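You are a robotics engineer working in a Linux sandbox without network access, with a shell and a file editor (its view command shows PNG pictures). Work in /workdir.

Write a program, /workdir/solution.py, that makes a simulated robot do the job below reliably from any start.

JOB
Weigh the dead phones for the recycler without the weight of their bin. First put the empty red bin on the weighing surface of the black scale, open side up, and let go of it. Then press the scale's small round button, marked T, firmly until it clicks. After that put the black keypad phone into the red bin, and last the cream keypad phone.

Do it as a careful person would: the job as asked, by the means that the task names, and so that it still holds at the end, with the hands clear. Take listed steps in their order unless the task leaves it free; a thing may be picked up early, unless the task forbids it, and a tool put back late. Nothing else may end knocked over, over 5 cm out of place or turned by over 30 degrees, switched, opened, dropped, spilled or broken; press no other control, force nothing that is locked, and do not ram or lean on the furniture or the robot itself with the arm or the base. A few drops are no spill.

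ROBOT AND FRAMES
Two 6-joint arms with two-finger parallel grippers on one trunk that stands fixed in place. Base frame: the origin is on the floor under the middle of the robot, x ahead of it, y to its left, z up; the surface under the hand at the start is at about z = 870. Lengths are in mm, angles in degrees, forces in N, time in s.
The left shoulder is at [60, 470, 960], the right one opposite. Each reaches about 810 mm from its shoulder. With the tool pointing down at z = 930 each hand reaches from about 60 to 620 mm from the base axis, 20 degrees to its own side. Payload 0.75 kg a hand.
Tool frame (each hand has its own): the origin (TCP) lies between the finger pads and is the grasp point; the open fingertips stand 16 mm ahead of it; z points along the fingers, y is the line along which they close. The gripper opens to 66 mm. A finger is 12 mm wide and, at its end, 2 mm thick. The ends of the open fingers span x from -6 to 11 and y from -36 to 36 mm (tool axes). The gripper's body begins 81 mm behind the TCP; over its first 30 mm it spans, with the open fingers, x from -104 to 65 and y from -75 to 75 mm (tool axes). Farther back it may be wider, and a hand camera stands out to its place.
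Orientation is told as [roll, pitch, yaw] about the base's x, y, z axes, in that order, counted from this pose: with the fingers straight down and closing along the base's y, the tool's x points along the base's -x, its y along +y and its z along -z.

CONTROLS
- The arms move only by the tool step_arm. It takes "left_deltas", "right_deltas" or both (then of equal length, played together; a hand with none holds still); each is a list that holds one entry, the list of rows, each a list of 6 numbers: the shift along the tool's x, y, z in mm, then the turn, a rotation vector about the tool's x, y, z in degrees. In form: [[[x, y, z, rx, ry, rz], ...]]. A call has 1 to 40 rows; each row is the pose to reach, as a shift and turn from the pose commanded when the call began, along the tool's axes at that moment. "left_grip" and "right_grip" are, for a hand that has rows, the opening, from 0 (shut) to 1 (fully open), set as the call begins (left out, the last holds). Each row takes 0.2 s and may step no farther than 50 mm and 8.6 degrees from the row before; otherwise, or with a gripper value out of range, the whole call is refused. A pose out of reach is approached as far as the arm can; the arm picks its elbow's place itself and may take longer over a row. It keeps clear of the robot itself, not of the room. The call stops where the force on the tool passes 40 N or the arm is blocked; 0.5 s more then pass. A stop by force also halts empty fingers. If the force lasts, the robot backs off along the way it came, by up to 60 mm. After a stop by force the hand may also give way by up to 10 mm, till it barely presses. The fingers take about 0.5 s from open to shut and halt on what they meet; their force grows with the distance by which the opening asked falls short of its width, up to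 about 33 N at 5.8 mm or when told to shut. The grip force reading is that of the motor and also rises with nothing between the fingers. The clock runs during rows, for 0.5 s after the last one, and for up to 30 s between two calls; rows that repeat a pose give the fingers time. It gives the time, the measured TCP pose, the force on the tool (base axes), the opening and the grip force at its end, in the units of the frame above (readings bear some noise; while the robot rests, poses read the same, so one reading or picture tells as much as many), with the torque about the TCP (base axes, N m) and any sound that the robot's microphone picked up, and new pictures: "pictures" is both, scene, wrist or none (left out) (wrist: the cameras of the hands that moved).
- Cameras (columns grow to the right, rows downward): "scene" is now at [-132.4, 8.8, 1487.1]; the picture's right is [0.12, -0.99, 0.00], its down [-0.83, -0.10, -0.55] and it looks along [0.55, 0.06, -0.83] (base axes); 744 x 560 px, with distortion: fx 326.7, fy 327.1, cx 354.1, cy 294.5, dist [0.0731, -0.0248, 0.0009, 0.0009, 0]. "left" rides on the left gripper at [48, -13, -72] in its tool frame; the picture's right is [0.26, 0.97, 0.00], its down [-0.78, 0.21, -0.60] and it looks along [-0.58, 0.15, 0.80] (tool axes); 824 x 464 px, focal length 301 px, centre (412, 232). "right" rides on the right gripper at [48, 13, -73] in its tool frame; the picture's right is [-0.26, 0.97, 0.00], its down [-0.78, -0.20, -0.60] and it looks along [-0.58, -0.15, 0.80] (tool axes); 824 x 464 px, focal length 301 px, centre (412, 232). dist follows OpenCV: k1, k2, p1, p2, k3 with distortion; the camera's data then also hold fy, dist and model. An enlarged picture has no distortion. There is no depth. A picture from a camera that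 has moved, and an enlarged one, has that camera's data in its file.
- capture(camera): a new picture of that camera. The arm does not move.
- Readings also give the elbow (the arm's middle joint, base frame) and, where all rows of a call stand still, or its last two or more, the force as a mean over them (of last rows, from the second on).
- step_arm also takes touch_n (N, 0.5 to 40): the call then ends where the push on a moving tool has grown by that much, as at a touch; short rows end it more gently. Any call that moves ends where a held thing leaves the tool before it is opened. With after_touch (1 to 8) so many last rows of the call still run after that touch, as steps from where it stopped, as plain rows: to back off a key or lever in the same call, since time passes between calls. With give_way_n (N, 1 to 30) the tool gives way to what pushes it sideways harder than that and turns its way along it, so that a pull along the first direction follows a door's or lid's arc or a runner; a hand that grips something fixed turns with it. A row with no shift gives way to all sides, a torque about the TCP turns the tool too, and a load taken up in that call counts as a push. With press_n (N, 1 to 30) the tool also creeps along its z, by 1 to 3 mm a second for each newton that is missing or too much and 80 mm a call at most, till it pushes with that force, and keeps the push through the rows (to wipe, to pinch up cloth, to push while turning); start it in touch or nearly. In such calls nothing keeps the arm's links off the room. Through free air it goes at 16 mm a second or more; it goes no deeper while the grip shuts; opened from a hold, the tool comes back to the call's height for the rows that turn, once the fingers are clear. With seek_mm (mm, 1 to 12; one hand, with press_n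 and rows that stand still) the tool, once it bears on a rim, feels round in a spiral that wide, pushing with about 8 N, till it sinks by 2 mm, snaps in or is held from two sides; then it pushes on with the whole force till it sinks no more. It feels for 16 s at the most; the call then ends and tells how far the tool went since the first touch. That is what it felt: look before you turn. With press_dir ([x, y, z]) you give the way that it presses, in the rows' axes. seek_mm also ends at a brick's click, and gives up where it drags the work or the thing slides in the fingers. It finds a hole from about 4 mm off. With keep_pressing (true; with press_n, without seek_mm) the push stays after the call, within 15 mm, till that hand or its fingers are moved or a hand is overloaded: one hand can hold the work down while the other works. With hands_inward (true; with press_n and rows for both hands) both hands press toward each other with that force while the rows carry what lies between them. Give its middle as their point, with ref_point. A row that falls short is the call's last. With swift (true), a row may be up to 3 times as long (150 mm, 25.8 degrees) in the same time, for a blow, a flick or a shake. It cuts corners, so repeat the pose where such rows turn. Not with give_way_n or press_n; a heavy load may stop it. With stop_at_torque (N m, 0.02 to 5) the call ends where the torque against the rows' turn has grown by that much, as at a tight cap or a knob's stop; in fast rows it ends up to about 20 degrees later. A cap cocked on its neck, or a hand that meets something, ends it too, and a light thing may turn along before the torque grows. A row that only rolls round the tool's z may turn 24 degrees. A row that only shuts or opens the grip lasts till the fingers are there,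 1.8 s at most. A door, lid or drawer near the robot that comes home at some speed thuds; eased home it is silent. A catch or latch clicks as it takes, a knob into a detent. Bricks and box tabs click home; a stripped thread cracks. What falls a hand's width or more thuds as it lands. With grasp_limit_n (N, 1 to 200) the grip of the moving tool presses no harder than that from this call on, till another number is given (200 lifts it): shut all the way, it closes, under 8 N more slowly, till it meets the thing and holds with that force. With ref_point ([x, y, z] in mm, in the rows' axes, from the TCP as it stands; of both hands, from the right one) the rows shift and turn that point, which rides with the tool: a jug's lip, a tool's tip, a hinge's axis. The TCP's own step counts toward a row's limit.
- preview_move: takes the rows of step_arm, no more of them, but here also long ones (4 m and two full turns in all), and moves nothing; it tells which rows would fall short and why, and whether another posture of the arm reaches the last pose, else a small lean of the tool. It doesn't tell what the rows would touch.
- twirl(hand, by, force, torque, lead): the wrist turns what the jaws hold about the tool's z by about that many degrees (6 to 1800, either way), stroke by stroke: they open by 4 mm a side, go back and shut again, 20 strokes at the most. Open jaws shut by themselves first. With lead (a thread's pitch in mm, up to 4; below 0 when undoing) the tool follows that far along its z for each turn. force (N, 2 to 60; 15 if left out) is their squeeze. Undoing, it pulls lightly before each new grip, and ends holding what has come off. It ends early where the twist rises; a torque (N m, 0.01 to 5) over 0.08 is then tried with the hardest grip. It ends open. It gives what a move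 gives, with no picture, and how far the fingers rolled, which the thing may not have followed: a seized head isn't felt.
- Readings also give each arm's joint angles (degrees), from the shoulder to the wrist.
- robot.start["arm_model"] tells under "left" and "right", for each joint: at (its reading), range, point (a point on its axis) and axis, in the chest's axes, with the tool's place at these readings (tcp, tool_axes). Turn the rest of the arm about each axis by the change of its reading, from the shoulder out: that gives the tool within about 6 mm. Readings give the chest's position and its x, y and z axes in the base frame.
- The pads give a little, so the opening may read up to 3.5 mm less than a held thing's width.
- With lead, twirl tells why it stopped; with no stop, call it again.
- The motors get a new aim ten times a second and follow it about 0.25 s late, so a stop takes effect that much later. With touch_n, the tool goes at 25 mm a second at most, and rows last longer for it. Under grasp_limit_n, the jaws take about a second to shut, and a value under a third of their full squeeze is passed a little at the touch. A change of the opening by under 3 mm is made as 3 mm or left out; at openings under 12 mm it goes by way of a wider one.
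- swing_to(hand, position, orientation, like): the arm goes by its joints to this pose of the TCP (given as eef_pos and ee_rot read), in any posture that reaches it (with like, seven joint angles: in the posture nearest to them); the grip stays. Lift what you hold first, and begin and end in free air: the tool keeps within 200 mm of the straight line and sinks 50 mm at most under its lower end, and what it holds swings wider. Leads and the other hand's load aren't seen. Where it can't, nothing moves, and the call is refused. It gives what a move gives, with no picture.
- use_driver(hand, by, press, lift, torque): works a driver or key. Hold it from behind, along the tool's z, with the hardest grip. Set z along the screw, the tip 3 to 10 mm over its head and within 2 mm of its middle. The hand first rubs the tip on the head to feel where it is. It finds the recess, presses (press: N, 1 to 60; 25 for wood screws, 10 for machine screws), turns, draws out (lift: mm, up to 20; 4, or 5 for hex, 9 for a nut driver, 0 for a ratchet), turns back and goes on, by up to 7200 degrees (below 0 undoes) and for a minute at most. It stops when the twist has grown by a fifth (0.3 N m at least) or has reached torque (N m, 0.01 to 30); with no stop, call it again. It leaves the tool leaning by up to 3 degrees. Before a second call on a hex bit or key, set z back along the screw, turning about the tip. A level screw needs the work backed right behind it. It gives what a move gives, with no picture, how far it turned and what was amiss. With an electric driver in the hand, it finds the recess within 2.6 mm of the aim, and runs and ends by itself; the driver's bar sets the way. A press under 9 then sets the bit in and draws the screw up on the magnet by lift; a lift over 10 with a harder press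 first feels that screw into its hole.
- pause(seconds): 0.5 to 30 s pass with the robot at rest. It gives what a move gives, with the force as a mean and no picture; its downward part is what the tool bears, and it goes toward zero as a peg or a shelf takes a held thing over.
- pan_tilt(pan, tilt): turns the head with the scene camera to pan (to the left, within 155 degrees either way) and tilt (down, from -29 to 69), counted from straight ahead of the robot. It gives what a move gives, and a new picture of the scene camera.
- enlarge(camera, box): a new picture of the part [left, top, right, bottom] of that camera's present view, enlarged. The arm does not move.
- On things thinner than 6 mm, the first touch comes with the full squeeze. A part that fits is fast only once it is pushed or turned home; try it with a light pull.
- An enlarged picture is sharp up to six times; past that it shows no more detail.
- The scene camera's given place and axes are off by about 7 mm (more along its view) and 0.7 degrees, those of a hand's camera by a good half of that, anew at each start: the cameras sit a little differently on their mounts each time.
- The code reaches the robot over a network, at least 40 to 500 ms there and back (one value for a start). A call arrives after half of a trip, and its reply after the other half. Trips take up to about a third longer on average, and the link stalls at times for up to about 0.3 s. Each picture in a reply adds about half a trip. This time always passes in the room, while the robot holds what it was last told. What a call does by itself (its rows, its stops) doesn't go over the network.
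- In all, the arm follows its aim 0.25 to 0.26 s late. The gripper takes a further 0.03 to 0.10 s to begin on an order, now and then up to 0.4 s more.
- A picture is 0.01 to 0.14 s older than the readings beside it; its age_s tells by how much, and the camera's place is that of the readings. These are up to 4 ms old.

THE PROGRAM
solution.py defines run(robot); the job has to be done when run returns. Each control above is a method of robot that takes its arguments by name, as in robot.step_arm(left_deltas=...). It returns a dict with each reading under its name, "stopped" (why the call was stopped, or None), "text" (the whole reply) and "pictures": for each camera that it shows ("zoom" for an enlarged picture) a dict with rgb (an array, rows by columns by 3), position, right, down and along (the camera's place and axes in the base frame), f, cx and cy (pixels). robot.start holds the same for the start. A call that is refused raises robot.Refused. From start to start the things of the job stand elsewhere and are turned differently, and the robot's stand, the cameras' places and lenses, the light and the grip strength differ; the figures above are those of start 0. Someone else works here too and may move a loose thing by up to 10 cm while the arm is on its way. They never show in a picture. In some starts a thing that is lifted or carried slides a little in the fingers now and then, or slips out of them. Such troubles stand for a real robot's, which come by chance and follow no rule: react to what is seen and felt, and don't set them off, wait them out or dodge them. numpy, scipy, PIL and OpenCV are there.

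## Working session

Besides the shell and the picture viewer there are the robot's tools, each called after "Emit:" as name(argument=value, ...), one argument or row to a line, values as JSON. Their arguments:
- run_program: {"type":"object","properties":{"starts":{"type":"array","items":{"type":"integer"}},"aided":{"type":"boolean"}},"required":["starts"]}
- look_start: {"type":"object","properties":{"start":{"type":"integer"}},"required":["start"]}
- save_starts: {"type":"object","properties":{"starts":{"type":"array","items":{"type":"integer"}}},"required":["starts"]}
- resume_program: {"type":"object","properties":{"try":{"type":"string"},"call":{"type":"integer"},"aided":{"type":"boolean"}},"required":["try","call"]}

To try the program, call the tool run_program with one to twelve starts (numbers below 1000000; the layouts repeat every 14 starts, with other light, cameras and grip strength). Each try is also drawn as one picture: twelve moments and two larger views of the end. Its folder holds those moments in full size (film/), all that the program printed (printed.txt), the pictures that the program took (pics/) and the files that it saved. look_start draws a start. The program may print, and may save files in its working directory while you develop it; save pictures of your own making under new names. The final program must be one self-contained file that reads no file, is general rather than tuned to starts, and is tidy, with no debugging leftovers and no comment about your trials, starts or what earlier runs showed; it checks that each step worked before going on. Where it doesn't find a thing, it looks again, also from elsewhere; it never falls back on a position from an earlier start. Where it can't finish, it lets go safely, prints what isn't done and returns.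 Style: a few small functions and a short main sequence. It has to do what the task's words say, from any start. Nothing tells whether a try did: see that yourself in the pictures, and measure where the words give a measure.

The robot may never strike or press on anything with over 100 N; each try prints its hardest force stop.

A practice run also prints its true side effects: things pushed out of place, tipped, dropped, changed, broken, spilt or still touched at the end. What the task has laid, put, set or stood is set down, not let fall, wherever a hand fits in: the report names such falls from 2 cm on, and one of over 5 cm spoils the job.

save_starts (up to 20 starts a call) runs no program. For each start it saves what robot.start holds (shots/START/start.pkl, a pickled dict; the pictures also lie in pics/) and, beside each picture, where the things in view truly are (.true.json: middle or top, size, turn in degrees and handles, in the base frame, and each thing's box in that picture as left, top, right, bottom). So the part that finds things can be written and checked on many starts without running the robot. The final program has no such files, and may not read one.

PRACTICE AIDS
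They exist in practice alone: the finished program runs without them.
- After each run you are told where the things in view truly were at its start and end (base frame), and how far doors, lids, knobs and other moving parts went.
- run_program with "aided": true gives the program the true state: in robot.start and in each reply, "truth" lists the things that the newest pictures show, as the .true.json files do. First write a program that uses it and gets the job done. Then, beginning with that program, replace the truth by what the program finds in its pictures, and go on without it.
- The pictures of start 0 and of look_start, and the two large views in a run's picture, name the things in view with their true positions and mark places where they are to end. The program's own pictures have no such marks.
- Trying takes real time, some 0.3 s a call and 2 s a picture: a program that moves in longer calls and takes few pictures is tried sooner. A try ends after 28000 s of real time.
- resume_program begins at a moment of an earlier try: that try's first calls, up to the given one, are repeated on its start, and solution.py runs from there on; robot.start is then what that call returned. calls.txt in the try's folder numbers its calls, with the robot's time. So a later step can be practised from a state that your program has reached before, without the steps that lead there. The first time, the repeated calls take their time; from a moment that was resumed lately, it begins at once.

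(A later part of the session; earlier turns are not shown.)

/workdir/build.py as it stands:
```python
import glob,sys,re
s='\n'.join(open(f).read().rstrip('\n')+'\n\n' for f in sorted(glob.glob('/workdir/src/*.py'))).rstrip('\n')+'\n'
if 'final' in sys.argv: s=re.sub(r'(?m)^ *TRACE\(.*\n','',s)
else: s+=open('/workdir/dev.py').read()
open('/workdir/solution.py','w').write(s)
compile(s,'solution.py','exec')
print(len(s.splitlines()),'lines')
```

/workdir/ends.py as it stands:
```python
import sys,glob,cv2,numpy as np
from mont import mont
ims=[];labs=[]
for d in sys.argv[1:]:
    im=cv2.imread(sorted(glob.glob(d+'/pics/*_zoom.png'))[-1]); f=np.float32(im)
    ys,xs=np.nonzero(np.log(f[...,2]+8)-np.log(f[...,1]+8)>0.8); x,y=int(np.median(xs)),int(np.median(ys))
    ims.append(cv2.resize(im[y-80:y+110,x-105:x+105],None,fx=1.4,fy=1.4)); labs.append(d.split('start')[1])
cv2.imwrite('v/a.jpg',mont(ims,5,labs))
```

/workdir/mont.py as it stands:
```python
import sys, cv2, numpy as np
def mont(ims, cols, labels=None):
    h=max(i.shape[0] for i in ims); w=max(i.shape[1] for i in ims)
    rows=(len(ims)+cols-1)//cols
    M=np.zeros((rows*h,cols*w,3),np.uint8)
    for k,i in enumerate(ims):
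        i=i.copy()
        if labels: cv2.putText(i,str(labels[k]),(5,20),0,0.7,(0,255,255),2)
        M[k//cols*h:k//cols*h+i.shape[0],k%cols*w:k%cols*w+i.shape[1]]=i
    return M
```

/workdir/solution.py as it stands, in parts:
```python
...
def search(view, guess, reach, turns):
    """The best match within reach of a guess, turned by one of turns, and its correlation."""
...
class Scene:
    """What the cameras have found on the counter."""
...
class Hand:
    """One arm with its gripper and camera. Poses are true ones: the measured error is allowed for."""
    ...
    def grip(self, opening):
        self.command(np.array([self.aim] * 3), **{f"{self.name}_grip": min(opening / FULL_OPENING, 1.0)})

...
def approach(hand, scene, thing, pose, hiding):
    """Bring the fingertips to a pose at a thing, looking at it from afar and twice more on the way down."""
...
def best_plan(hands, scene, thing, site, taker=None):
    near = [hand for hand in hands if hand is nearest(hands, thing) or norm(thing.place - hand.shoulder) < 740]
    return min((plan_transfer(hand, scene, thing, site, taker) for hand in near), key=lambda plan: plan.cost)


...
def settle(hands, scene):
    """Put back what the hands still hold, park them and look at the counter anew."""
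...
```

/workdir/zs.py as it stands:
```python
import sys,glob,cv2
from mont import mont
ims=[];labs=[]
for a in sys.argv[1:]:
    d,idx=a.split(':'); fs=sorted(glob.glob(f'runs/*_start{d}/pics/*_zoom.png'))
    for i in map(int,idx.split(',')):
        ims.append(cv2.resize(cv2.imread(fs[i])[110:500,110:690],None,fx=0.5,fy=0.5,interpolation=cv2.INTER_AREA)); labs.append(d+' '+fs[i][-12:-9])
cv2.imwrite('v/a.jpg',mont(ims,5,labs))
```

View /workdir/v/a.jpg

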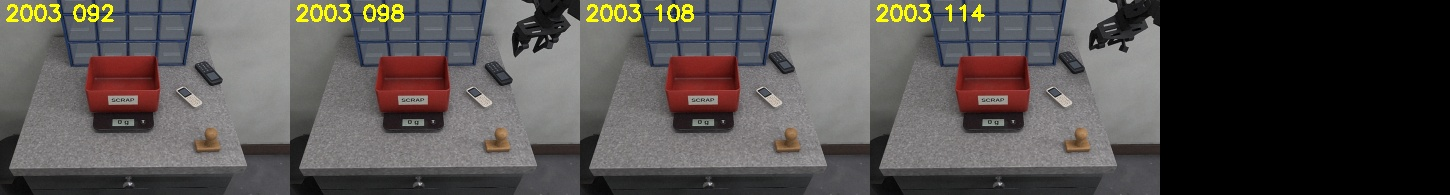

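Emit:
run_program(
  starts=[2009,2010,2011,2012,2013,2014,2015],
)

```text
start 2009: the program ran to its end; ended at 326 s after 152 calls; force stops 0; side effects: none; picture: runs/023_start2009/film.png
truly, at the start (base frame, mm): scrap bin middle [412.0, 328.0, 915.0], turned -169.0 degrees; parts scale pan top [474.0, 133.0, 888.0], turned -90.0 degrees; parts scale tare button middle [371.0, 77.0, 889.0], slid to -0.0 (shut 0.0, open 2.0); black keypad phone middle [531.0, -149.0, 877.0], turned -79.0 degrees; cream keypad phone middle [398.0, -9.0, 876.0], turned 104.0 degrees; parts scale middle [456.0, 133.0, 879.0], turned -90.0 degrees; top left parts cabinet drawer middle [710.0, 249.0, 1104.0], slid to 0.0 (shut 0.0, open 125.0); top second parts cabinet drawer middle [711.0, 152.0, 1104.0], slid to 0.0 (shut 0.0, open 125.0); middle left parts cabinet drawer middle [710.0, 249.0, 1007.0], slid to 0.0 (shut 0.0, open 125.0); middle second parts cabinet drawer middle [711.0, 152.0, 1007.0], slid to 0.0 (shut 0.0, open 125.0); rubber stamp middle [298.0, -89.0, 909.0], turned 92.0 degrees
truly, at the end (base frame, mm): scrap bin middle [479.0, 134.0, 933.0], turned -89.0 degrees; parts scale pan top [474.0, 133.0, 888.0], turned -90.0 degrees; parts scale tare button middle [371.0, 77.0, 889.0], slid to -0.0 (shut 0.0, open 2.0); black keypad phone middle [476.0, 113.0, 899.0], turned 1.0 degrees; cream keypad phone middle [478.0, 160.0, 912.0], turned 103.0 degrees; rubber stamp middle [298.0, -89.0, 909.0], turned 92.0 degrees; parts scale middle [456.0, 133.0, 879.0], turned -90.0 degrees
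truly, parts that move: parts scale tare button slides from 0 (shut) to 2 (open) mm: -0 at the start, -0 to 2 on the way, -0 at the end; top left parts cabinet drawer slides from 0 (shut) to 125 (open) mm: 0 at the start, 0 to 0 on the way, 0 at the end; top second parts cabinet drawer slides from 0 (shut) to 125 (open) mm: 0 at the start, 0 to 0 on the way, 0 at the end; middle left parts cabinet drawer slides from 0 (shut) to 125 (open) mm: 0 at the start, 0 to 0 on the way, 0 at the end; middle second parts cabinet drawer slides from 0 (shut) to 125 (open) mm: 0 at the start, 0 to 0 on the way, 0 at the end; bottom left parts cabinet drawer slides from 0 (shut) to 125 (open) mm: 0 at the start, 0 to 0 on the way, 0 at the end; bottom second parts cabinet drawer slides from 0 (shut) to 125 (open) mm: 0 at the start, 0 to 0 on the way, 0 at the end; top third parts cabinet drawer slides from 0 (shut) to 125 (open) mm: 0 at the start, 0 to 0 on the way, 0 at the end
Setback: the bin is not where it was expected

start 2010: the program ran to its end; ended at 283 s after 113 calls; force stops 0; side effects: none; picture: runs/023_start2010/film.png
truly, at the start (base frame, mm): scrap bin middle [509.0, 198.0, 915.0], turned -35.0 degrees; parts scale pan top [425.0, -8.0, 888.0], turned -95.0 degrees; parts scale tare button middle [317.0, -53.0, 889.0], slid to -0.0 (shut 0.0, open 2.0); black keypad phone middle [494.0, -181.0, 877.0], turned 108.0 degrees; cream keypad phone middle [256.0, -144.0, 876.0], turned 80.0 degrees; rubber stamp middle [228.0, -211.0, 909.0], turned 87.0 degrees; parts scale middle [407.0, -7.0, 879.0], turned -95.0 degrees; top right parts cabinet drawer middle [688.0, -149.0, 1104.0], slid to 0.0 (shut 0.0, open 125.0); top second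 parts cabinet drawer middle [705.0, 45.0, 1104.0], slid to 0.0 (shut 0.0, open 125.0); top third parts cabinet drawer middle [697.0, -52.0, 1104.0], slid to 0.0 (shut 0.0, open 125.0); top left parts cabinet drawer middle [714.0, 141.0, 1104.0], slid to 0.0 (shut 0.0, open 125.0)
truly, at the end (base frame, mm): scrap bin middle [426.0, -14.0, 933.0], turned -95.0 degrees; parts scale tare button middle [317.0, -53.0, 889.0], slid to -0.0 (shut 0.0, open 2.0); black keypad phone middle [430.0, 7.0, 899.0], turned 172.0 degrees; cream keypad phone middle [427.0, 6.0, 912.0], turned 0.0 degrees; rubber stamp middle [228.0, -211.0, 909.0], turned 87.0 degrees
truly, parts that move: parts scale tare button slides from 0 (shut) to 2 (open) mm: -0 at the start, -0 to 2 on the way, -0 at the end; top right parts cabinet drawer slides from 0 (shut) to 125 (open) mm: 0 at the start, 0 to 0 on the way, 0 at the end; top second parts cabinet drawer slides from 0 (shut) to 125 (open) mm: 0 at the start, 0 to 0 on the way, 0 at the end; top third parts cabinet drawer slides from 0 (shut) to 125 (open) mm: 0 at the start, 0 to 0 on the way, 0 at the end; top left parts cabinet drawer slides from 0 (shut) to 125 (open) mm: 0 at the start, 0 to 0 on the way, 0 at the end; middle right parts cabinet drawer slides from 0 (shut) to 125 (open) mm: 0 at the start, 0 to 0 on the way, 0 at the end; middle left parts cabinet drawer slides from 0 (shut) to 125 (open) mm: 0 at the start, 0 to 0 on the way, 0 at the end; middle second parts cabinet drawer slides from 0 (shut) to 125 (open) mm: 0 at the start, 0 to 0 on the way, 0 at the end

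start 2011: the program ran to its end; ended at 222 s after 112 calls; force stops 0; side effects: none; picture: runs/023_start2011/film.png
truly, at the start (base frame, mm): scrap bin middle [404.0, 170.0, 915.0], turned -1.0 degrees; parts scale pan top [440.0, -45.0, 888.0], turned -92.0 degrees; parts scale tare button middle [334.0, -96.0, 889.0], slid to -0.0 (shut 0.0, open 2.0); black keypad phone middle [523.0, -281.0, 877.0], turned -177.0 degrees; cream keypad phone middle [407.0, -303.0, 876.0], turned -92.0 degrees; rubber stamp middle [254.0, -258.0, 909.0], turned 90.0 degrees; parts scale middle [422.0, -44.0, 879.0], turned -92.0 degrees; top right parts cabinet drawer middle [671.0, -217.0, 1104.0], slid to 0.0 (shut 0.0, open 125.0); top third parts cabinet drawer middle [675.0, -120.0, 1104.0], slid to 0.0 (shut 0.0, open 125.0); middle right parts cabinet drawer middle [671.0, -217.0, 1007.0], slid to 0.0 (shut 0.0, open 125.0); middle third parts cabinet drawer middle [675.0, -120.0, 1007.0], slid to 0.0 (shut 0.0, open 125.0); top second parts cabinet drawer middle [679.0, -23.0, 1104.0], slid to 0.0 (shut 0.0, open 125.0); middle second parts cabinet drawer middle [679.0, -23.0, 1007.0], slid to 0.0 (shut 0.0, open 125.0)
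truly, at the end (base frame, mm): scrap bin middle [443.0, -45.0, 933.0], turned 87.0 degrees; parts scale tare button middle [334.0, -96.0, 889.0], slid to -0.0 (shut 0.0, open 2.0); black keypad phone middle [443.0, -36.0, 899.0], turned 177.0 degrees; cream keypad phone middle [441.0, -66.0, 912.0], turned -92.0 degrees; rubber stamp middle [254.0, -258.0, 909.0], turned 90.0 degrees
truly, parts that move: parts scale tare button slides from 0 (shut) to 2 (open) mm: -0 at the start, -0 to 2 on the way, -0 at the end; top right parts cabinet drawer slides from 0 (shut) to 125 (open) mm: 0 at the start, 0 to 0 on the way, 0 at the end; top third parts cabinet drawer slides from 0 (shut) to 125 (open) mm: 0 at the start, 0 to 0 on the way, 0 at the end; middle right parts cabinet drawer slides from 0 (shut) to 125 (open) mm: 0 at the start, 0 to 0 on the way, 0 at the end; middle third parts cabinet drawer slides from 0 (shut) to 125 (open) mm: 0 at the start, 0 to 0 on the way, 0 at the end; top second parts cabinet drawer slides from 0 (shut) to 125 (open) mm: 0 at the start, 0 to 0 on the way, 0 at the end; middle second parts cabinet drawer slides from 0 (shut) to 125 (open) mm: 0 at the start, 0 to 0 on the way, 0 at the end; top left parts cabinet drawer slides from 0 (shut) to 125 (open) mm: 0 at the start, 0 to 0 on the way, 0 at the end

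start 2012: the program ran to its end; ended at 273 s after 123 calls; force stops 0; side effects: none; picture: runs/023_start2012/film.png
truly, at the start (base frame, mm): scrap bin middle [502.0, 227.0, 915.0], turned 4.0 degrees; parts scale pan top [494.0, 5.0, 888.0], turned -93.0 degrees; parts scale tare button middle [387.0, -45.0, 889.0], slid to -0.0 (shut 0.0, open 2.0); black keypad phone middle [578.0, -256.0, 877.0], turned 19.0 degrees; cream keypad phone middle [437.0, -182.0, 876.0], turned 96.0 degrees; rubber stamp middle [306.0, -206.0, 909.0], turned 89.0 degrees; parts scale middle [476.0, 6.0, 879.0], turned -93.0 degrees
truly, at the end (base frame, mm): scrap bin middle [497.0, 4.0, 933.0], turned 88.0 degrees; parts scale tare button middle [387.0, -45.0, 889.0], slid to -0.0 (shut 0.0, open 2.0); black keypad phone middle [506.0, -4.0, 899.0], turned -35.0 degrees; cream keypad phone middle [503.0, -15.0, 912.0], turned 142.0 degrees; rubber stamp middle [306.0, -206.0, 909.0], turned 89.0 degrees
truly, parts that move: parts scale tare button slides from 0 (shut) to 2 (open) mm: -0 at the start, -0 to 2 on the way, -0 at the end; top left parts cabinet drawer slides from 0 (shut) to 125 (open) mm: 0 at the start, 0 to 0 on the way, 0 at the end; middle left parts cabinet drawer slides from 0 (shut) to 125 (open) mm: 0 at the start, 0 to 0 on the way, 0 at the end; top second parts cabinet drawer slides from 0 (shut) to 125 (open) mm: 0 at the start, 0 to 0 on the way, 0 at the end; bottom left parts cabinet drawer slides from 0 (shut) to 125 (open) mm: 0 at the start, 0 to 0 on the way, 0 at the end; middle second parts cabinet drawer slides from 0 (shut) to 125 (open) mm: 0 at the start, 0 to 0 on the way, 0 at the end; bottom second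 parts cabinet drawer slides from 0 (shut) to 125 (open) mm: 0 at the start, 0 to 0 on the way, 0 at the end; top third parts cabinet drawer slides from 0 (shut) to 125 (open) mm: 0 at the start, 0 to 0 on the way, 0 at the end
Setback: the bin is not where it was expected

start 2013: the program ran to its end; ended at 388 s after 173 calls; force stops 0; side effects: none; picture: runs/023_start2013/film.png
truly, at the start (base frame, mm): scrap bin middle [530.0, 199.0, 915.0], turned 180.0 degrees; parts scale pan top [503.0, -4.0, 888.0], turned -92.0 degrees; parts scale tare button middle [397.0, -55.0, 889.0], slid to -0.0 (shut 0.0, open 2.0); black keypad phone middle [520.0, -164.0, 877.0], turned -141.0 degrees; cream keypad phone middle [390.0, -240.0, 876.0], turned 33.0 degrees; rubber stamp middle [317.0, -217.0, 909.0], turned 90.0 degrees; parts scale middle [485.0, -3.0, 879.0], turned -92.0 degrees
truly, at the end (base frame, mm): scrap bin middle [508.0, -11.0, 933.0], turned 84.0 degrees; parts scale tare button middle [397.0, -55.0, 889.0], slid to -0.0 (shut 0.0, open 2.0); black keypad phone middle [515.0, -34.0, 899.0], turned 138.0 degrees; cream keypad phone middle [514.0, -27.0, 912.0], turned -41.0 degrees; rubber stamp middle [317.0, -217.0, 909.0], turned 90.0 degrees
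truly, parts that move: parts scale tare button slides from 0 (shut) to 2 (open) mm: -0 at the start, -0 to 2 on the way, -0 at the end; top left parts cabinet drawer slides from 0 (shut) to 125 (open) mm: 0 at the start, 0 to 0 on the way, 0 at the end; middle left parts cabinet drawer slides from 0 (shut) to 125 (open) mm: 0 at the start, 0 to 0 on the way, 0 at the end; top second parts cabinet drawer slides from 0 (shut) to 125 (open) mm: 0 at the start, 0 to 0 on the way, 0 at the end; middle second parts cabinet drawer slides from 0 (shut) to 125 (open) mm: 0 at the start, 0 to 0 on the way, 0 at the end; bottom left parts cabinet drawer slides from 0 (shut) to 125 (open) mm: 0 at the start, 0 to 0 on the way, 0 at the end; bottom second parts cabinet drawer slides from 0 (shut) to 125 (open) mm: 0 at the start, 0 to 0 on the way, 0 at the end; top third parts cabinet drawer slides from 0 (shut) to 125 (open) mm: 0 at the start, 0 to 0 on the way, 0 at the end
Setback: the bin is not where it was expected
Setback: the right arm was stopped: stopped in row 14 (right hand): the held thing left the tool; the commanded pose is now the measured one
Setback: the right arm was stopped: stopped in row 10 (right hand): the held thing left the tool; the commanded pose is now the measured one

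start 2014: the program ran to its end; ended at 261 s after 115 calls; force stops 0; side effects: none; picture: runs/023_start2014/film.png
truly, at the start (base frame, mm): scrap bin middle [460.0, 193.0, 915.0], turned -5.0 degrees; parts scale pan top [541.0, -7.0, 888.0], turned -85.0 degrees; parts scale tare button middle [443.0, -71.0, 889.0], slid to -0.0 (shut 0.0, open 2.0); black keypad phone middle [595.0, -192.0, 877.0], turned 135.0 degrees; cream keypad phone middle [499.0, -230.0, 876.0], turned -159.0 degrees; rubber stamp middle [383.0, -242.0, 909.0], turned 97.0 degrees; parts scale middle [523.0, -9.0, 879.0], turned -85.0 degrees
truly, at the end (base frame, mm): scrap bin middle [537.0, -6.0, 933.0], turned -84.0 degrees; parts scale tare button middle [443.0, -71.0, 889.0], slid to -0.0 (shut 0.0, open 2.0); black keypad phone middle [539.0, -18.0, 899.0], turned 150.0 degrees; cream keypad phone middle [539.0, -4.0, 912.0], turned 147.0 degrees; rubber stamp middle [383.0, -242.0, 909.0], turned 97.0 degrees
truly, parts that move: parts scale tare button slides from 0 (shut) to 2 (open) mm: -0 at the start, -0 to 2 on the way, -0 at the end; top left parts cabinet drawer slides from 0 (shut) to 125 (open) mm: 0 at the start, 0 to 0 on the way, 0 at the end; middle left parts cabinet drawer slides from 0 (shut) to 125 (open) mm: 0 at the start, 0 to 0 on the way, 0 at the end; top second parts cabinet drawer slides from 0 (shut) to 125 (open) mm: 0 at the start, 0 to 0 on the way, 0 at the end; middle second parts cabinet drawer slides from 0 (shut) to 125 (open) mm: 0 at the start, 0 to 0 on the way, 0 at the end; bottom left parts cabinet drawer slides from 0 (shut) to 125 (open) mm: 0 at the start, 0 to 0 on the way, 0 at the end; top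 stock chest drawer slides from 0 (shut) to 445 (open) mm: 0 at the start, 0 to 0 on the way, 0 at the end; bottom second parts cabinet drawer slides from 0 (shut) to 125 (open) mm: 0 at the start, 0 to 0 on the way, 0 at the end

start 2015: the program ran to its end; ended at 378 s after 145 calls; force stops 0; side effects: none; picture: runs/023_start2015/film.png
truly, at the start (base frame, mm): scrap bin middle [536.0, 254.0, 915.0], turned -97.0 degrees; parts scale pan top [534.0, 26.0, 888.0], turned -92.0 degrees; parts scale tare button middle [428.0, -25.0, 889.0], slid to -0.0 (shut 0.0, open 2.0); black keypad phone middle [557.0, -141.0, 877.0], turned -10.0 degrees; cream keypad phone middle [431.0, -151.0, 876.0], turned 36.0 degrees; rubber stamp middle [348.0, -187.0, 909.0], turned 90.0 degrees; parts scale middle [516.0, 27.0, 879.0], turned -92.0 degrees
truly, at the end (base frame, mm): scrap bin middle [539.0, 28.0, 933.0], turned -94.0 degrees; parts scale pan top [534.0, 26.0, 888.0], turned -92.0 degrees; parts scale tare button middle [428.0, -25.0, 889.0], slid to -0.0 (shut 0.0, open 2.0); black keypad phone middle [549.0, 52.0, 899.0], turned 35.0 degrees; cream keypad phone middle [509.0, 24.0, 907.0], turned -48.0 degrees; rubber stamp middle [348.0, -187.0, 909.0], turned 90.0 degrees
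truly, parts that move: parts scale tare button slides from 0 (shut) to 2 (open) mm: -0 at the start, -0 to 2 on the way, -0 at the end; top left parts cabinet drawer slides from 0 (shut) to 125 (open) mm: 0 at the start, 0 to 0 on the way, 0 at the end; middle left parts cabinet drawer slides from 0 (shut) to 125 (open) mm: 0 at the start, 0 to 0 on the way, 0 at the end; top second parts cabinet drawer slides from 0 (shut) to 125 (open) mm: 0 at the start, 0 to 0 on the way, 0 at the end; bottom left parts cabinet drawer slides from 0 (shut) to 125 (open) mm: 0 at the start, 0 to 0 on the way, 0 at the end; middle second parts cabinet drawer slides from 0 (shut) to 125 (open) mm: 0 at the start, 0 to 0 on the way, 0 at the end; bottom second parts cabinet drawer slides from 0 (shut) to 125 (open) mm: 0 at the start, 0 to 0 on the way, 0 at the end; top third parts cabinet drawer slides from 0 (shut) to 125 (open) mm: 0 at the start, 0 to 0 on the way, 0 at the end
```

Emit:
run_program(
  starts=[70000,70001,70002,70003,70004,70005,70006],
)

```text
start 70000: the program ran to its end; ended at 371 s after 145 calls; force stops 0; side effects: none; picture: runs/024_start70000/film.png
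truly, at the start (base frame, mm): scrap bin middle [340.0, 244.0, 915.0], turned -154.0 degrees; parts scale pan top [473.0, 34.0, 888.0], turned -83.0 degrees; parts scale tare button middle [376.0, -33.0, 889.0], slid to -0.0 (shut 0.0, open 2.0); black keypad phone middle [653.0, -164.0, 877.0], turned -173.0 degrees; cream keypad phone middle [446.0, -137.0, 876.0], turned 48.0 degrees; rubber stamp middle [322.0, -205.0, 909.0], turned 99.0 degrees; parts scale middle [455.0, 32.0, 879.0], turned -83.0 degrees
truly, at the end (base frame, mm): scrap bin middle [483.0, 39.0, 933.0], turned -84.0 degrees; parts scale pan top [473.0, 34.0, 888.0], turned -83.0 degrees; parts scale tare button middle [376.0, -33.0, 889.0], slid to -0.0 (shut 0.0, open 2.0); black keypad phone middle [479.0, 63.0, 899.0], turned -174.0 degrees; cream keypad phone middle [491.0, 40.0, 912.0], turned -23.0 degrees; rubber stamp middle [322.0, -205.0, 909.0], turned 99.0 degrees
truly, parts that move: parts scale tare button slides from 0 (shut) to 2 (open) mm: -0 at the start, -0 to 2 on the way, -0 at the end; top left parts cabinet drawer slides from 0 (shut) to 125 (open) mm: 0 at the start, 0 to 0 on the way, 0 at the end; middle left parts cabinet drawer slides from 0 (shut) to 125 (open) mm: 0 at the start, 0 to 0 on the way, 0 at the end; top second parts cabinet drawer slides from 0 (shut) to 125 (open) mm: 0 at the start, 0 to 0 on the way, 0 at the end; middle second parts cabinet drawer slides from 0 (shut) to 125 (open) mm: 0 at the start, 0 to 0 on the way, 0 at the end; bottom left parts cabinet drawer slides from 0 (shut) to 125 (open) mm: 0 at the start, 0 to 0 on the way, 0 at the end; top stock chest drawer slides from 0 (shut) to 445 (open) mm: 0 at the start, 0 to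 0 on the way, 0 at the end; top third parts cabinet drawer slides from 0 (shut) to 125 (open) mm: 0 at the start, 0 to 0 on the way, 0 at the end

start 70001: the program ran to its end; ended at 278 s after 128 calls; force stops 0; side effects: none; picture: runs/024_start70001/film.png
truly, at the start (base frame, mm): scrap bin middle [509.0, 242.0, 915.0], turned 177.0 degrees; parts scale pan top [482.0, 49.0, 888.0], turned -87.0 degrees; parts scale tare button middle [381.0, -10.0, 889.0], slid to -0.0 (shut 0.0, open 2.0); black keypad phone middle [617.0, -202.0, 877.0], turned 114.0 degrees; cream keypad phone middle [493.0, -150.0, 876.0], turned -54.0 degrees; rubber stamp middle [314.0, -179.0, 909.0], turned 95.0 degrees; parts scale middle [464.0, 48.0, 879.0], turned -87.0 degrees
truly, at the end (base frame, mm): scrap bin middle [487.0, 50.0, 933.0], turned 92.0 degrees; parts scale tare button middle [381.0, -10.0, 889.0], slid to -0.0 (shut 0.0, open 2.0); black keypad phone middle [493.0, 46.0, 899.0], turned 151.0 degrees; cream keypad phone middle [500.0, 50.0, 912.0], turned -29.0 degrees; rubber stamp middle [314.0, -179.0, 909.0], turned 95.0 degrees
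truly, parts that move: parts scale tare button slides from 0 (shut) to 2 (open) mm: -0 at the start, -0 to 2 on the way, -0 at the end; top left parts cabinet drawer slides from 0 (shut) to 125 (open) mm: 0 at the start, 0 to 0 on the way, 0 at the end; middle left parts cabinet drawer slides from 0 (shut) to 125 (open) mm: 0 at the start, 0 to 0 on the way, 0 at the end; top second parts cabinet drawer slides from 0 (shut) to 125 (open) mm: 0 at the start, 0 to 0 on the way, 0 at the end; middle second parts cabinet drawer slides from 0 (shut) to 125 (open) mm: 0 at the start, 0 to 0 on the way, 0 at the end; bottom left parts cabinet drawer slides from 0 (shut) to 125 (open) mm: 0 at the start, 0 to 0 on the way, 0 at the end; bottom second parts cabinet drawer slides from 0 (shut) to 125 (open) mm: 0 at the start, 0 to 0 on the way, 0 at the end; top third parts cabinet drawer slides from 0 (shut) to 125 (open) mm: 0 at the start, 0 to 0 on the way, 0 at the end
Setback: the black phone is not where it was expected

start 70002: the program ran to its end; ended at 215 s after 112 calls; force stops 0; side effects: none; picture: runs/024_start70002/film.png
truly, at the start (base frame, mm): scrap bin middle [432.0, 202.0, 915.0], turned -36.0 degrees; parts scale pan top [456.0, -31.0, 888.0], turned -88.0 degrees; parts scale tare button middle [354.0, -90.0, 889.0], slid to -0.0 (shut 0.0, open 2.0); black keypad phone middle [559.0, -185.0, 877.0], turned 34.0 degrees; cream keypad phone middle [401.0, -240.0, 876.0], turned 29.0 degrees; rubber stamp middle [287.0, -258.0, 909.0], turned 94.0 degrees; parts scale middle [438.0, -31.0, 879.0], turned -88.0 degrees
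truly, at the end (base frame, mm): scrap bin middle [461.0, -35.0, 933.0], turned -86.0 degrees; parts scale tare button middle [354.0, -90.0, 889.0], slid to -0.0 (shut 0.0, open 2.0); black keypad phone middle [461.0, -59.0, 899.0], turned -49.0 degrees; cream keypad phone middle [464.0, -67.0, 912.0], turned 4.0 degrees; rubber stamp middle [287.0, -258.0, 909.0], turned 94.0 degrees
truly, parts that move: parts scale tare button slides from 0 (shut) to 2 (open) mm: -0 at the start, -0 to 2 on the way, -0 at the end; top left parts cabinet drawer slides from 0 (shut) to 125 (open) mm: 0 at the start, 0 to 0 on the way, 0 at the end; middle left parts cabinet drawer slides from 0 (shut) to 125 (open) mm: 0 at the start, 0 to 0 on the way, 0 at the end; top second parts cabinet drawer slides from 0 (shut) to 125 (open) mm: 0 at the start, 0 to 0 on the way, 0 at the end; bottom left parts cabinet drawer slides from 0 (shut) to 125 (open) mm: 0 at the start, 0 to 0 on the way, 0 at the end; middle second parts cabinet drawer slides from 0 (shut) to 125 (open) mm: 0 at the start, 0 to 0 on the way, 0 at the end; top stock chest drawer slides from 0 (shut) to 445 (open) mm: 0 at the start, 0 to 0 on the way, 0 at the end; bottom second parts cabinet drawer slides from 0 (shut) to 125 (open) mm: 0 at the start, 0 to 0 on the way, 0 at the end

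start 70003: the program ran to its end; ended at 400 s after 169 calls; force stops 0; side effects: none; picture: runs/024_start70003/film.png
truly, at the start (base frame, mm): scrap bin middle [365.0, 271.0, 915.0], turned -6.0 degrees; parts scale pan top [475.0, 71.0, 888.0], turned -90.0 degrees; parts scale tare button middle [371.0, 17.0, 889.0], slid to -0.0 (shut 0.0, open 2.0); black keypad phone middle [494.0, -125.0, 877.0], turned 21.0 degrees; cream keypad phone middle [267.0, -34.0, 876.0], turned 10.0 degrees; parts scale middle [457.0, 71.0, 879.0], turned -90.0 degrees; top left parts cabinet drawer middle [713.0, 203.0, 1104.0], slid to 0.0 (shut 0.0, open 125.0); rubber stamp middle [296.0, -148.0, 909.0], turned 92.0 degrees; top second parts cabinet drawer middle [712.0, 106.0, 1104.0], slid to 0.0 (shut 0.0, open 125.0); middle left parts cabinet drawer middle [713.0, 203.0, 1007.0], slid to 0.0 (shut 0.0, open 125.0); middle second parts cabinet drawer middle [712.0, 106.0, 1007.0], slid to 0.0 (shut 0.0, open 125.0); top third parts cabinet drawer middle [712.0, 9.0, 1104.0], slid to 0.0 (shut 0.0, open 125.0)
truly, at the end (base frame, mm): scrap bin middle [480.0, 71.0, 933.0], turned -90.0 degrees; parts scale pan top [475.0, 71.0, 888.0], turned -90.0 degrees; parts scale tare button middle [371.0, 17.0, 889.0], slid to -0.0 (shut 0.0, open 2.0); black keypad phone middle [480.0, 65.0, 899.0], turned -90.0 degrees; cream keypad phone middle [481.0, 71.0, 912.0], turned -1.0 degrees; rubber stamp middle [296.0, -148.0, 909.0], turned 92.0 degrees
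truly, parts that move: parts scale tare button slides from 0 (shut) to 2 (open) mm: -0 at the start, -0 to 2 on the way, -0 at the end; top left parts cabinet drawer slides from 0 (shut) to 125 (open) mm: 0 at the start, 0 to 0 on the way, 0 at the end; top second parts cabinet drawer slides from 0 (shut) to 125 (open) mm: 0 at the start, 0 to 0 on the way, 0 at the end; middle left parts cabinet drawer slides from 0 (shut) to 125 (open) mm: 0 at the start, 0 to 0 on the way, 0 at the end; middle second parts cabinet drawer slides from 0 (shut) to 125 (open) mm: 0 at the start, 0 to 0 on the way, 0 at the end; top third parts cabinet drawer slides from 0 (shut) to 125 (open) mm: 0 at the start, 0 to 0 on the way, 0 at the end; bottom left parts cabinet drawer slides from 0 (shut) to 125 (open) mm: 0 at the start, 0 to 0 on the way, 0 at the end; top stock chest drawer slides from 0 (shut) to 445 (open) mm: 0 at the start, 0 to 0 on the way, 0 at the end
Setback: the bin does not stand squarely on the scale

start 70004: the program ran to its end; ended at 311 s after 128 calls; force stops 0; side effects: none; picture: runs/024_start70004/film.png
truly, at the start (base frame, mm): scrap bin middle [502.0, 250.0, 915.0], turned -153.0 degrees; parts scale pan top [479.0, 38.0, 888.0], turned -89.0 degrees; parts scale tare button middle [375.0, -18.0, 889.0], slid to -0.0 (shut 0.0, open 2.0); black keypad phone middle [554.0, -133.0, 877.0], turned -108.0 degrees; cream keypad phone middle [346.0, -90.0, 876.0], turned 91.0 degrees; parts scale middle [461.0, 38.0, 879.0], turned -89.0 degrees; rubber stamp middle [303.0, -183.0, 909.0], turned 93.0 degrees
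truly, at the end (base frame, mm): scrap bin middle [488.0, 41.0, 933.0], turned -90.0 degrees; parts scale pan top [479.0, 38.0, 888.0], turned -89.0 degrees; parts scale tare button middle [375.0, -18.0, 889.0], slid to -0.0 (shut 0.0, open 2.0); black keypad phone middle [491.0, 37.0, 899.0], turned -35.0 degrees; cream keypad phone middle [499.0, 31.0, 912.0], turned 31.0 degrees; rubber stamp middle [303.0, -183.0, 909.0], turned 93.0 degrees
truly, parts that move: parts scale tare button slides from 0 (shut) to 2 (open) mm: -0 at the start, -0 to 2 on the way, -0 at the end; top left parts cabinet drawer slides from 0 (shut) to 125 (open) mm: 0 at the start, 0 to 0 on the way, 0 at the end; middle left parts cabinet drawer slides from 0 (shut) to 125 (open) mm: 0 at the start, 0 to 0 on the way, 0 at the end; top second parts cabinet drawer slides from 0 (shut) to 125 (open) mm: 0 at the start, 0 to 0 on the way, 0 at the end; middle second parts cabinet drawer slides from 0 (shut) to 125 (open) mm: 0 at the start, 0 to 0 on the way, 0 at the end; bottom left parts cabinet drawer slides from 0 (shut) to 125 (open) mm: 0 at the start, 0 to 0 on the way, 0 at the end; top third parts cabinet drawer slides from 0 (shut) to 125 (open) mm: 0 at the start, 0 to 0 on the way, 0 at the end; bottom second parts cabinet drawer slides from 0 (shut) to 125 (open) mm: 0 at the start, 0 to 0 on the way, 0 at the end
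Setback: the black phone is not where it was expected

start 70005: the program ran to its end; ended at 357 s after 154 calls; force stops 0; side effects: none; picture: runs/024_start70005/film.png
truly, at the start (base frame, mm): scrap bin middle [327.0, 296.0, 915.0], turned -82.0 degrees; parts scale pan top [463.0, 105.0, 888.0], turned -85.0 degrees; parts scale tare button middle [364.0, 41.0, 889.0], slid to -0.0 (shut 0.0, open 2.0); black keypad phone middle [532.0, -162.0, 877.0], turned -64.0 degrees; cream keypad phone middle [280.0, -24.0, 876.0], turned 33.0 degrees; rubber stamp middle [306.0, -130.0, 909.0], turned 97.0 degrees; parts scale middle [445.0, 104.0, 879.0], turned -85.0 degrees; top left parts cabinet drawer middle [687.0, 257.0, 1104.0], slid to 0.0 (shut 0.0, open 125.0); middle left parts cabinet drawer middle [687.0, 257.0, 1007.0], slid to 0.0 (shut 0.0, open 125.0); top second parts cabinet drawer middle [696.0, 161.0, 1104.0], slid to 0.0 (shut 0.0, open 125.0); middle second parts cabinet drawer middle [696.0, 161.0, 1007.0], slid to 0.0 (shut 0.0, open 125.0); top right parts cabinet drawer middle [714.0, -33.0, 1104.0], slid to 0.0 (shut 0.0, open 125.0); bottom left parts cabinet drawer middle [687.0, 257.0, 910.0], slid to 0.0 (shut 0.0, open 125.0); top third parts cabinet drawer middle [705.0, 64.0, 1104.0], slid to 0.0 (shut 0.0, open 125.0)
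truly, at the end (base frame, mm): scrap bin middle [469.0, 105.0, 933.0], turned -85.0 degrees; parts scale pan top [463.0, 105.0, 888.0], turned -85.0 degrees; parts scale tare button middle [364.0, 41.0, 889.0], slid to -0.0 (shut 0.0, open 2.0); black keypad phone middle [469.0, 104.0, 899.0], turned -85.0 degrees; cream keypad phone middle [465.0, 108.0, 912.0], turned 70.0 degrees; rubber stamp middle [306.0, -130.0, 909.0], turned 97.0 degrees; parts scale middle [445.0, 104.0, 879.0], turned -85.0 degrees
truly, parts that move: parts scale tare button slides from 0 (shut) to 2 (open) mm: -0 at the start, -0 to 2 on the way, -0 at the end; top left parts cabinet drawer slides from 0 (shut) to 125 (open) mm: 0 at the start, 0 to 0 on the way, 0 at the end; middle left parts cabinet drawer slides from 0 (shut) to 125 (open) mm: 0 at the start, 0 to 0 on the way, 0 at the end; top second parts cabinet drawer slides from 0 (shut) to 125 (open) mm: 0 at the start, 0 to 0 on the way, 0 at the end; middle second parts cabinet drawer slides from 0 (shut) to 125 (open) mm: 0 at the start, 0 to 0 on the way, 0 at the end; top right parts cabinet drawer slides from 0 (shut) to 125 (open) mm: 0 at the start, 0 to 0 on the way, 0 at the end; bottom left parts cabinet drawer slides from 0 (shut) to 125 (open) mm: 0 at the start, 0 to 0 on the way, 0 at the end; top third parts cabinet drawer slides from 0 (shut) to 125 (open) mm: 0 at the start, 0 to 0 on the way, 0 at the end
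Setback: the black phone is not where it was expected

start 70006: the program ran to its end; ended at 268 s after 114 calls; force stops 0; side effects: none; picture: runs/024_start70006/film.png
truly, at the start (base frame, mm): scrap bin middle [382.0, 206.0, 915.0], turned -32.0 degrees; parts scale pan top [439.0, -11.0, 888.0], turned -86.0 degrees; parts scale tare button middle [340.0, -73.0, 889.0], slid to -0.0 (shut 0.0, open 2.0); black keypad phone middle [576.0, -200.0, 877.0], turned -175.0 degrees; cream keypad phone middle [429.0, -200.0, 876.0], turned 108.0 degrees; rubber stamp middle [278.0, -243.0, 909.0], turned 96.0 degrees; parts scale middle [421.0, -12.0, 879.0], turned -86.0 degrees; top second parts cabinet drawer middle [712.0, 88.0, 1104.0], slid to 0.0 (shut 0.0, open 125.0); top left parts cabinet drawer middle [705.0, 184.0, 1104.0], slid to 0.0 (shut 0.0, open 125.0); top stock chest drawer middle [471.0, 22.0, 744.0], slid to 0.0 (shut 0.0, open 445.0)
truly, at the end (base frame, mm): scrap bin middle [447.0, -11.0, 933.0], turned -85.0 degrees; parts scale tare button middle [340.0, -73.0, 889.0], slid to -0.0 (shut 0.0, open 2.0); black keypad phone middle [452.0, -14.0, 899.0], turned 173.0 degrees; cream keypad phone middle [448.0, -31.0, 912.0], turned 107.0 degrees; rubber stamp middle [278.0, -243.0, 909.0], turned 96.0 degrees
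truly, parts that move: parts scale tare button slides from 0 (shut) to 2 (open) mm: -0 at the start, -0 to 2 on the way, -0 at the end; top second parts cabinet drawer slides from 0 (shut) to 125 (open) mm: 0 at the start, 0 to 0 on the way, 0 at the end; top left parts cabinet drawer slides from 0 (shut) to 125 (open) mm: 0 at the start, 0 to 0 on the way, 0 at the end; top stock chest drawer slides from 0 (shut) to 445 (open) mm: 0 at the start, 0 to 0 on the way, 0 at the end; middle left parts cabinet drawer slides from 0 (shut) to 125 (open) mm: 0 at the start, 0 to 0 on the way, 0 at the end; middle second parts cabinet drawer slides from 0 (shut) to 125 (open) mm: 0 at the start, 0 to 0 on the way, 0 at the end; bottom left parts cabinet drawer slides from 0 (shut) to 125 (open) mm: 0 at the start, 0 to 0 on the way, 0 at the end; bottom second parts cabinet drawer slides from 0 (shut) to 125 (open) mm: 0 at the start, 0 to 0 on the way, 0 at the end
```

```bash
cd /workdir && python ends.py runs/023_* runs/024_* && cp v/a.jpg v/b.jpg && n=$(ls runs/024_start70003/pics/*_zoom.png | wc -l) && python zs.py 70003:$(seq -s, 0 $((n-1)))
```

```text
(no output)
```

View /workdir/v/b.jpg

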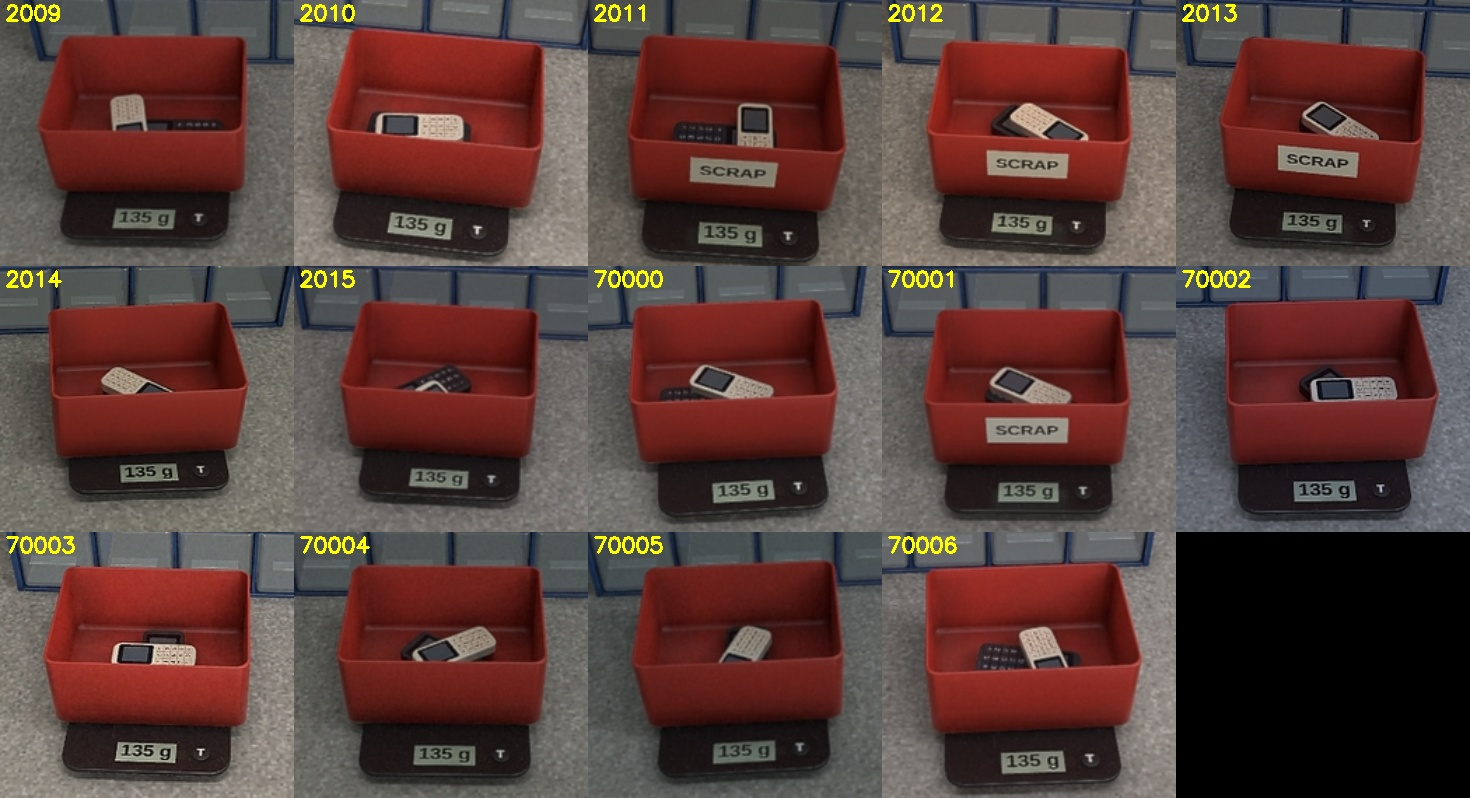

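View /workdir/v/a.jpg

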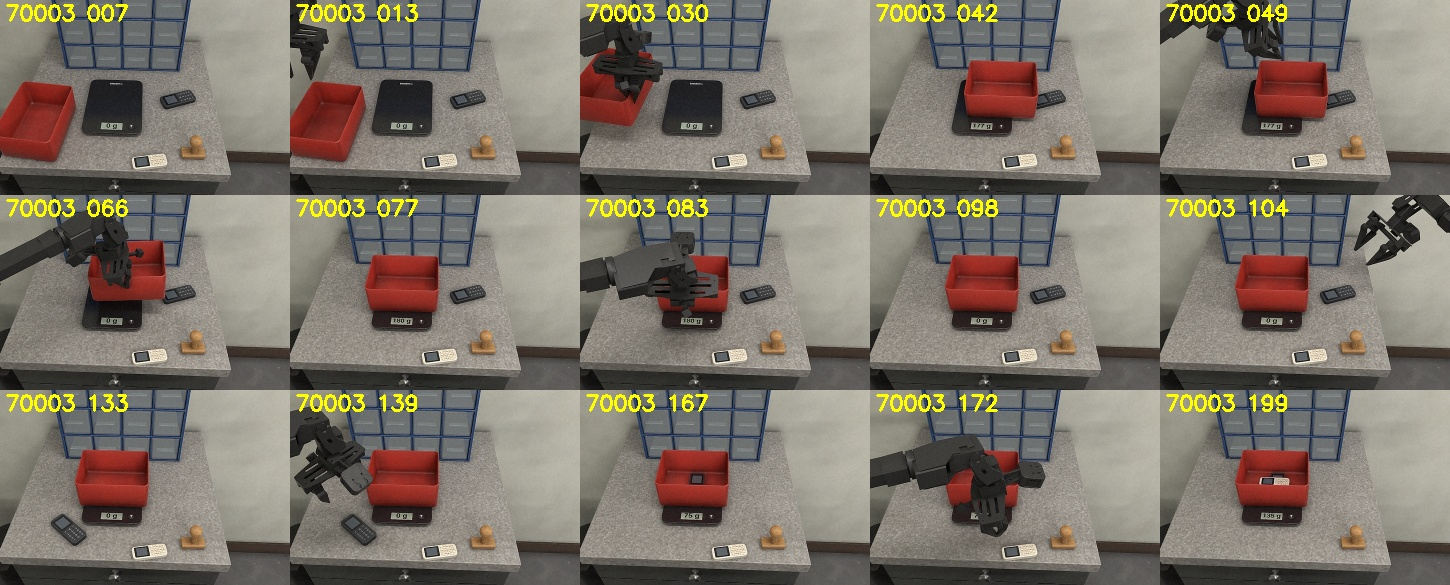

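```bash
cd /workdir && python - <<'E'
import glob,cv2
from mont import mont
fs=sorted(glob.glob('runs/024_start70003/pics/*_left.png'))[3:7]+sorted(glob.glob('runs/018_start101/pics/*_left.png'))[4:6]
cv2.imwrite('v/a.jpg',mont([cv2.resize(cv2.imread(f),None,fx=.55,fy=.55,interpolation=cv2.INTER_AREA) for f in fs],3,[f.split('start')[1].replace('/pics/',' ')[:-4] for f in fs]))
E
```

```text
(no output)
```

View /workdir/v/a.jpg

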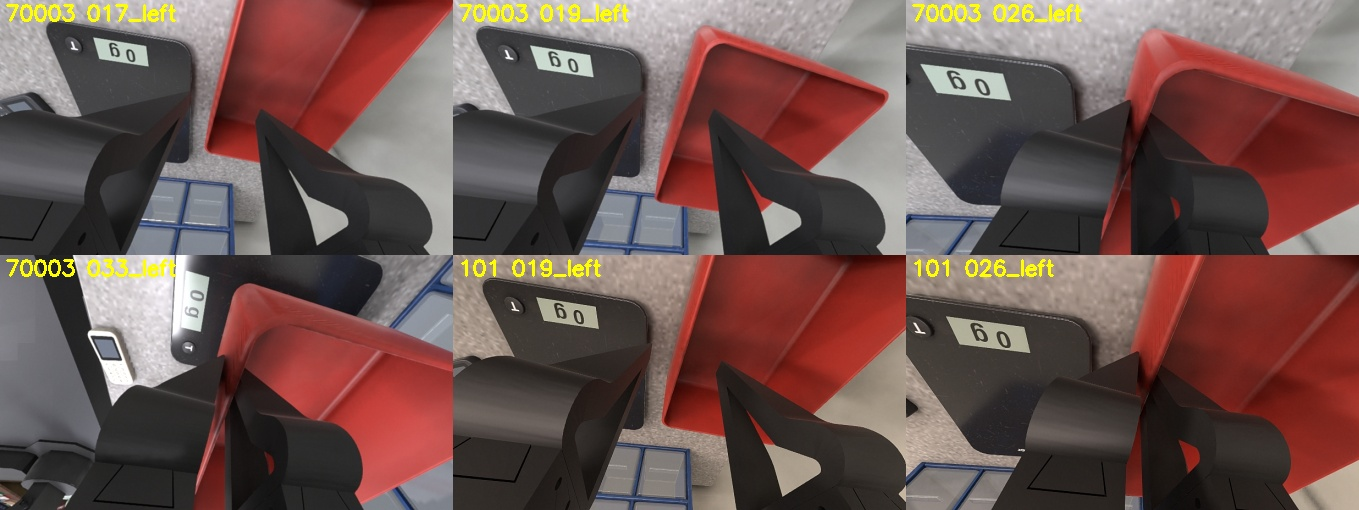

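```bash
cd /workdir && cp solution.py old/final_14of14.py && python - <<'E'
import glob,re,collections,numpy as np
D=collections.defaultdict(list)
for f in glob.glob('runs/01[4-9]*/log.txt'):
    k=None
    for l in open(f):
        w=l.split()
        if w[1]=='confirm': k=0
        if w[1]=='SURVEY': k=None
        if w[1]=='sight' and k is not None and k<3:
            s,t=map(float,re.search(r'score (\S+) fit (\S+)',l).groups()); D[w[3],k].append((t,s)); k+=1
for k,v in sorted(D.items()): print(k,len(v),'fits',sorted(t for t,s in v)[:5],'scores',sorted(s for t,s in v if t>.6)[:3])
E
python build.py && cat >> solution.py <<'E'
def _run(robot):
    scene, hands = Scene(robot), [Hand(robot, "left"), Hand(robot, "right")]
    settle(hands, scene); p = best_plan(hands, scene, scene["bin"], scene["scale"]); p.hand.grip(44); approach(p.hand, scene, scene["bin"], p.grasp, [])
E
```

```text
('bin', 0) 25 fits [0.95, 0.97, 0.98, 0.98, 0.98] scores [0.64, 0.67, 0.72]
('bin', 1) 25 fits [0.94, 0.95, 0.95, 0.96, 0.99] scores [0.62, 0.74, 0.74]
('bin', 2) 25 fits [0.0, 0.51, 0.93, 0.94, 0.94] scores [0.6, 0.66, 0.68]
('black', 0) 30 fits [0.07, 0.3, 0.72, 0.87, 0.92] scores [0.5, 0.52, 0.56]
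('black', 1) 28 fits [0.76, 0.85, 0.87, 0.89, 0.92] scores [0.53, 0.54, 0.57]
('black', 2) 28 fits [0.0, 0.02, 0.09, 0.84, 0.87] scores [0.48, 0.57, 0.57]
('cream', 0) 23 fits [0.84, 0.86, 0.92, 0.93, 0.93] scores [0.48, 0.65, 0.78]
('cream', 1) 23 fits [0.75, 0.84, 0.9, 0.91, 0.94] scores [0.63, 0.69, 0.75]
('cream', 2) 23 fits [0.0, 0.73, 0.81, 0.88, 0.88] scores [0.52, 0.7, 0.73]
('display', 0) 22 fits [1.0, 1.0, 1.0, 1.0, 1.0] scores [0.73, 0.74, 0.74]
('display', 1) 22 fits [0.91, 0.94, 0.98, 1.0, 1.0] scores [0.59, 0.68, 0.68]
('display', 2) 22 fits [0.97, 0.98, 0.98, 0.98, 0.98] scores [0.57, 0.58, 0.59]
1248 lines
```

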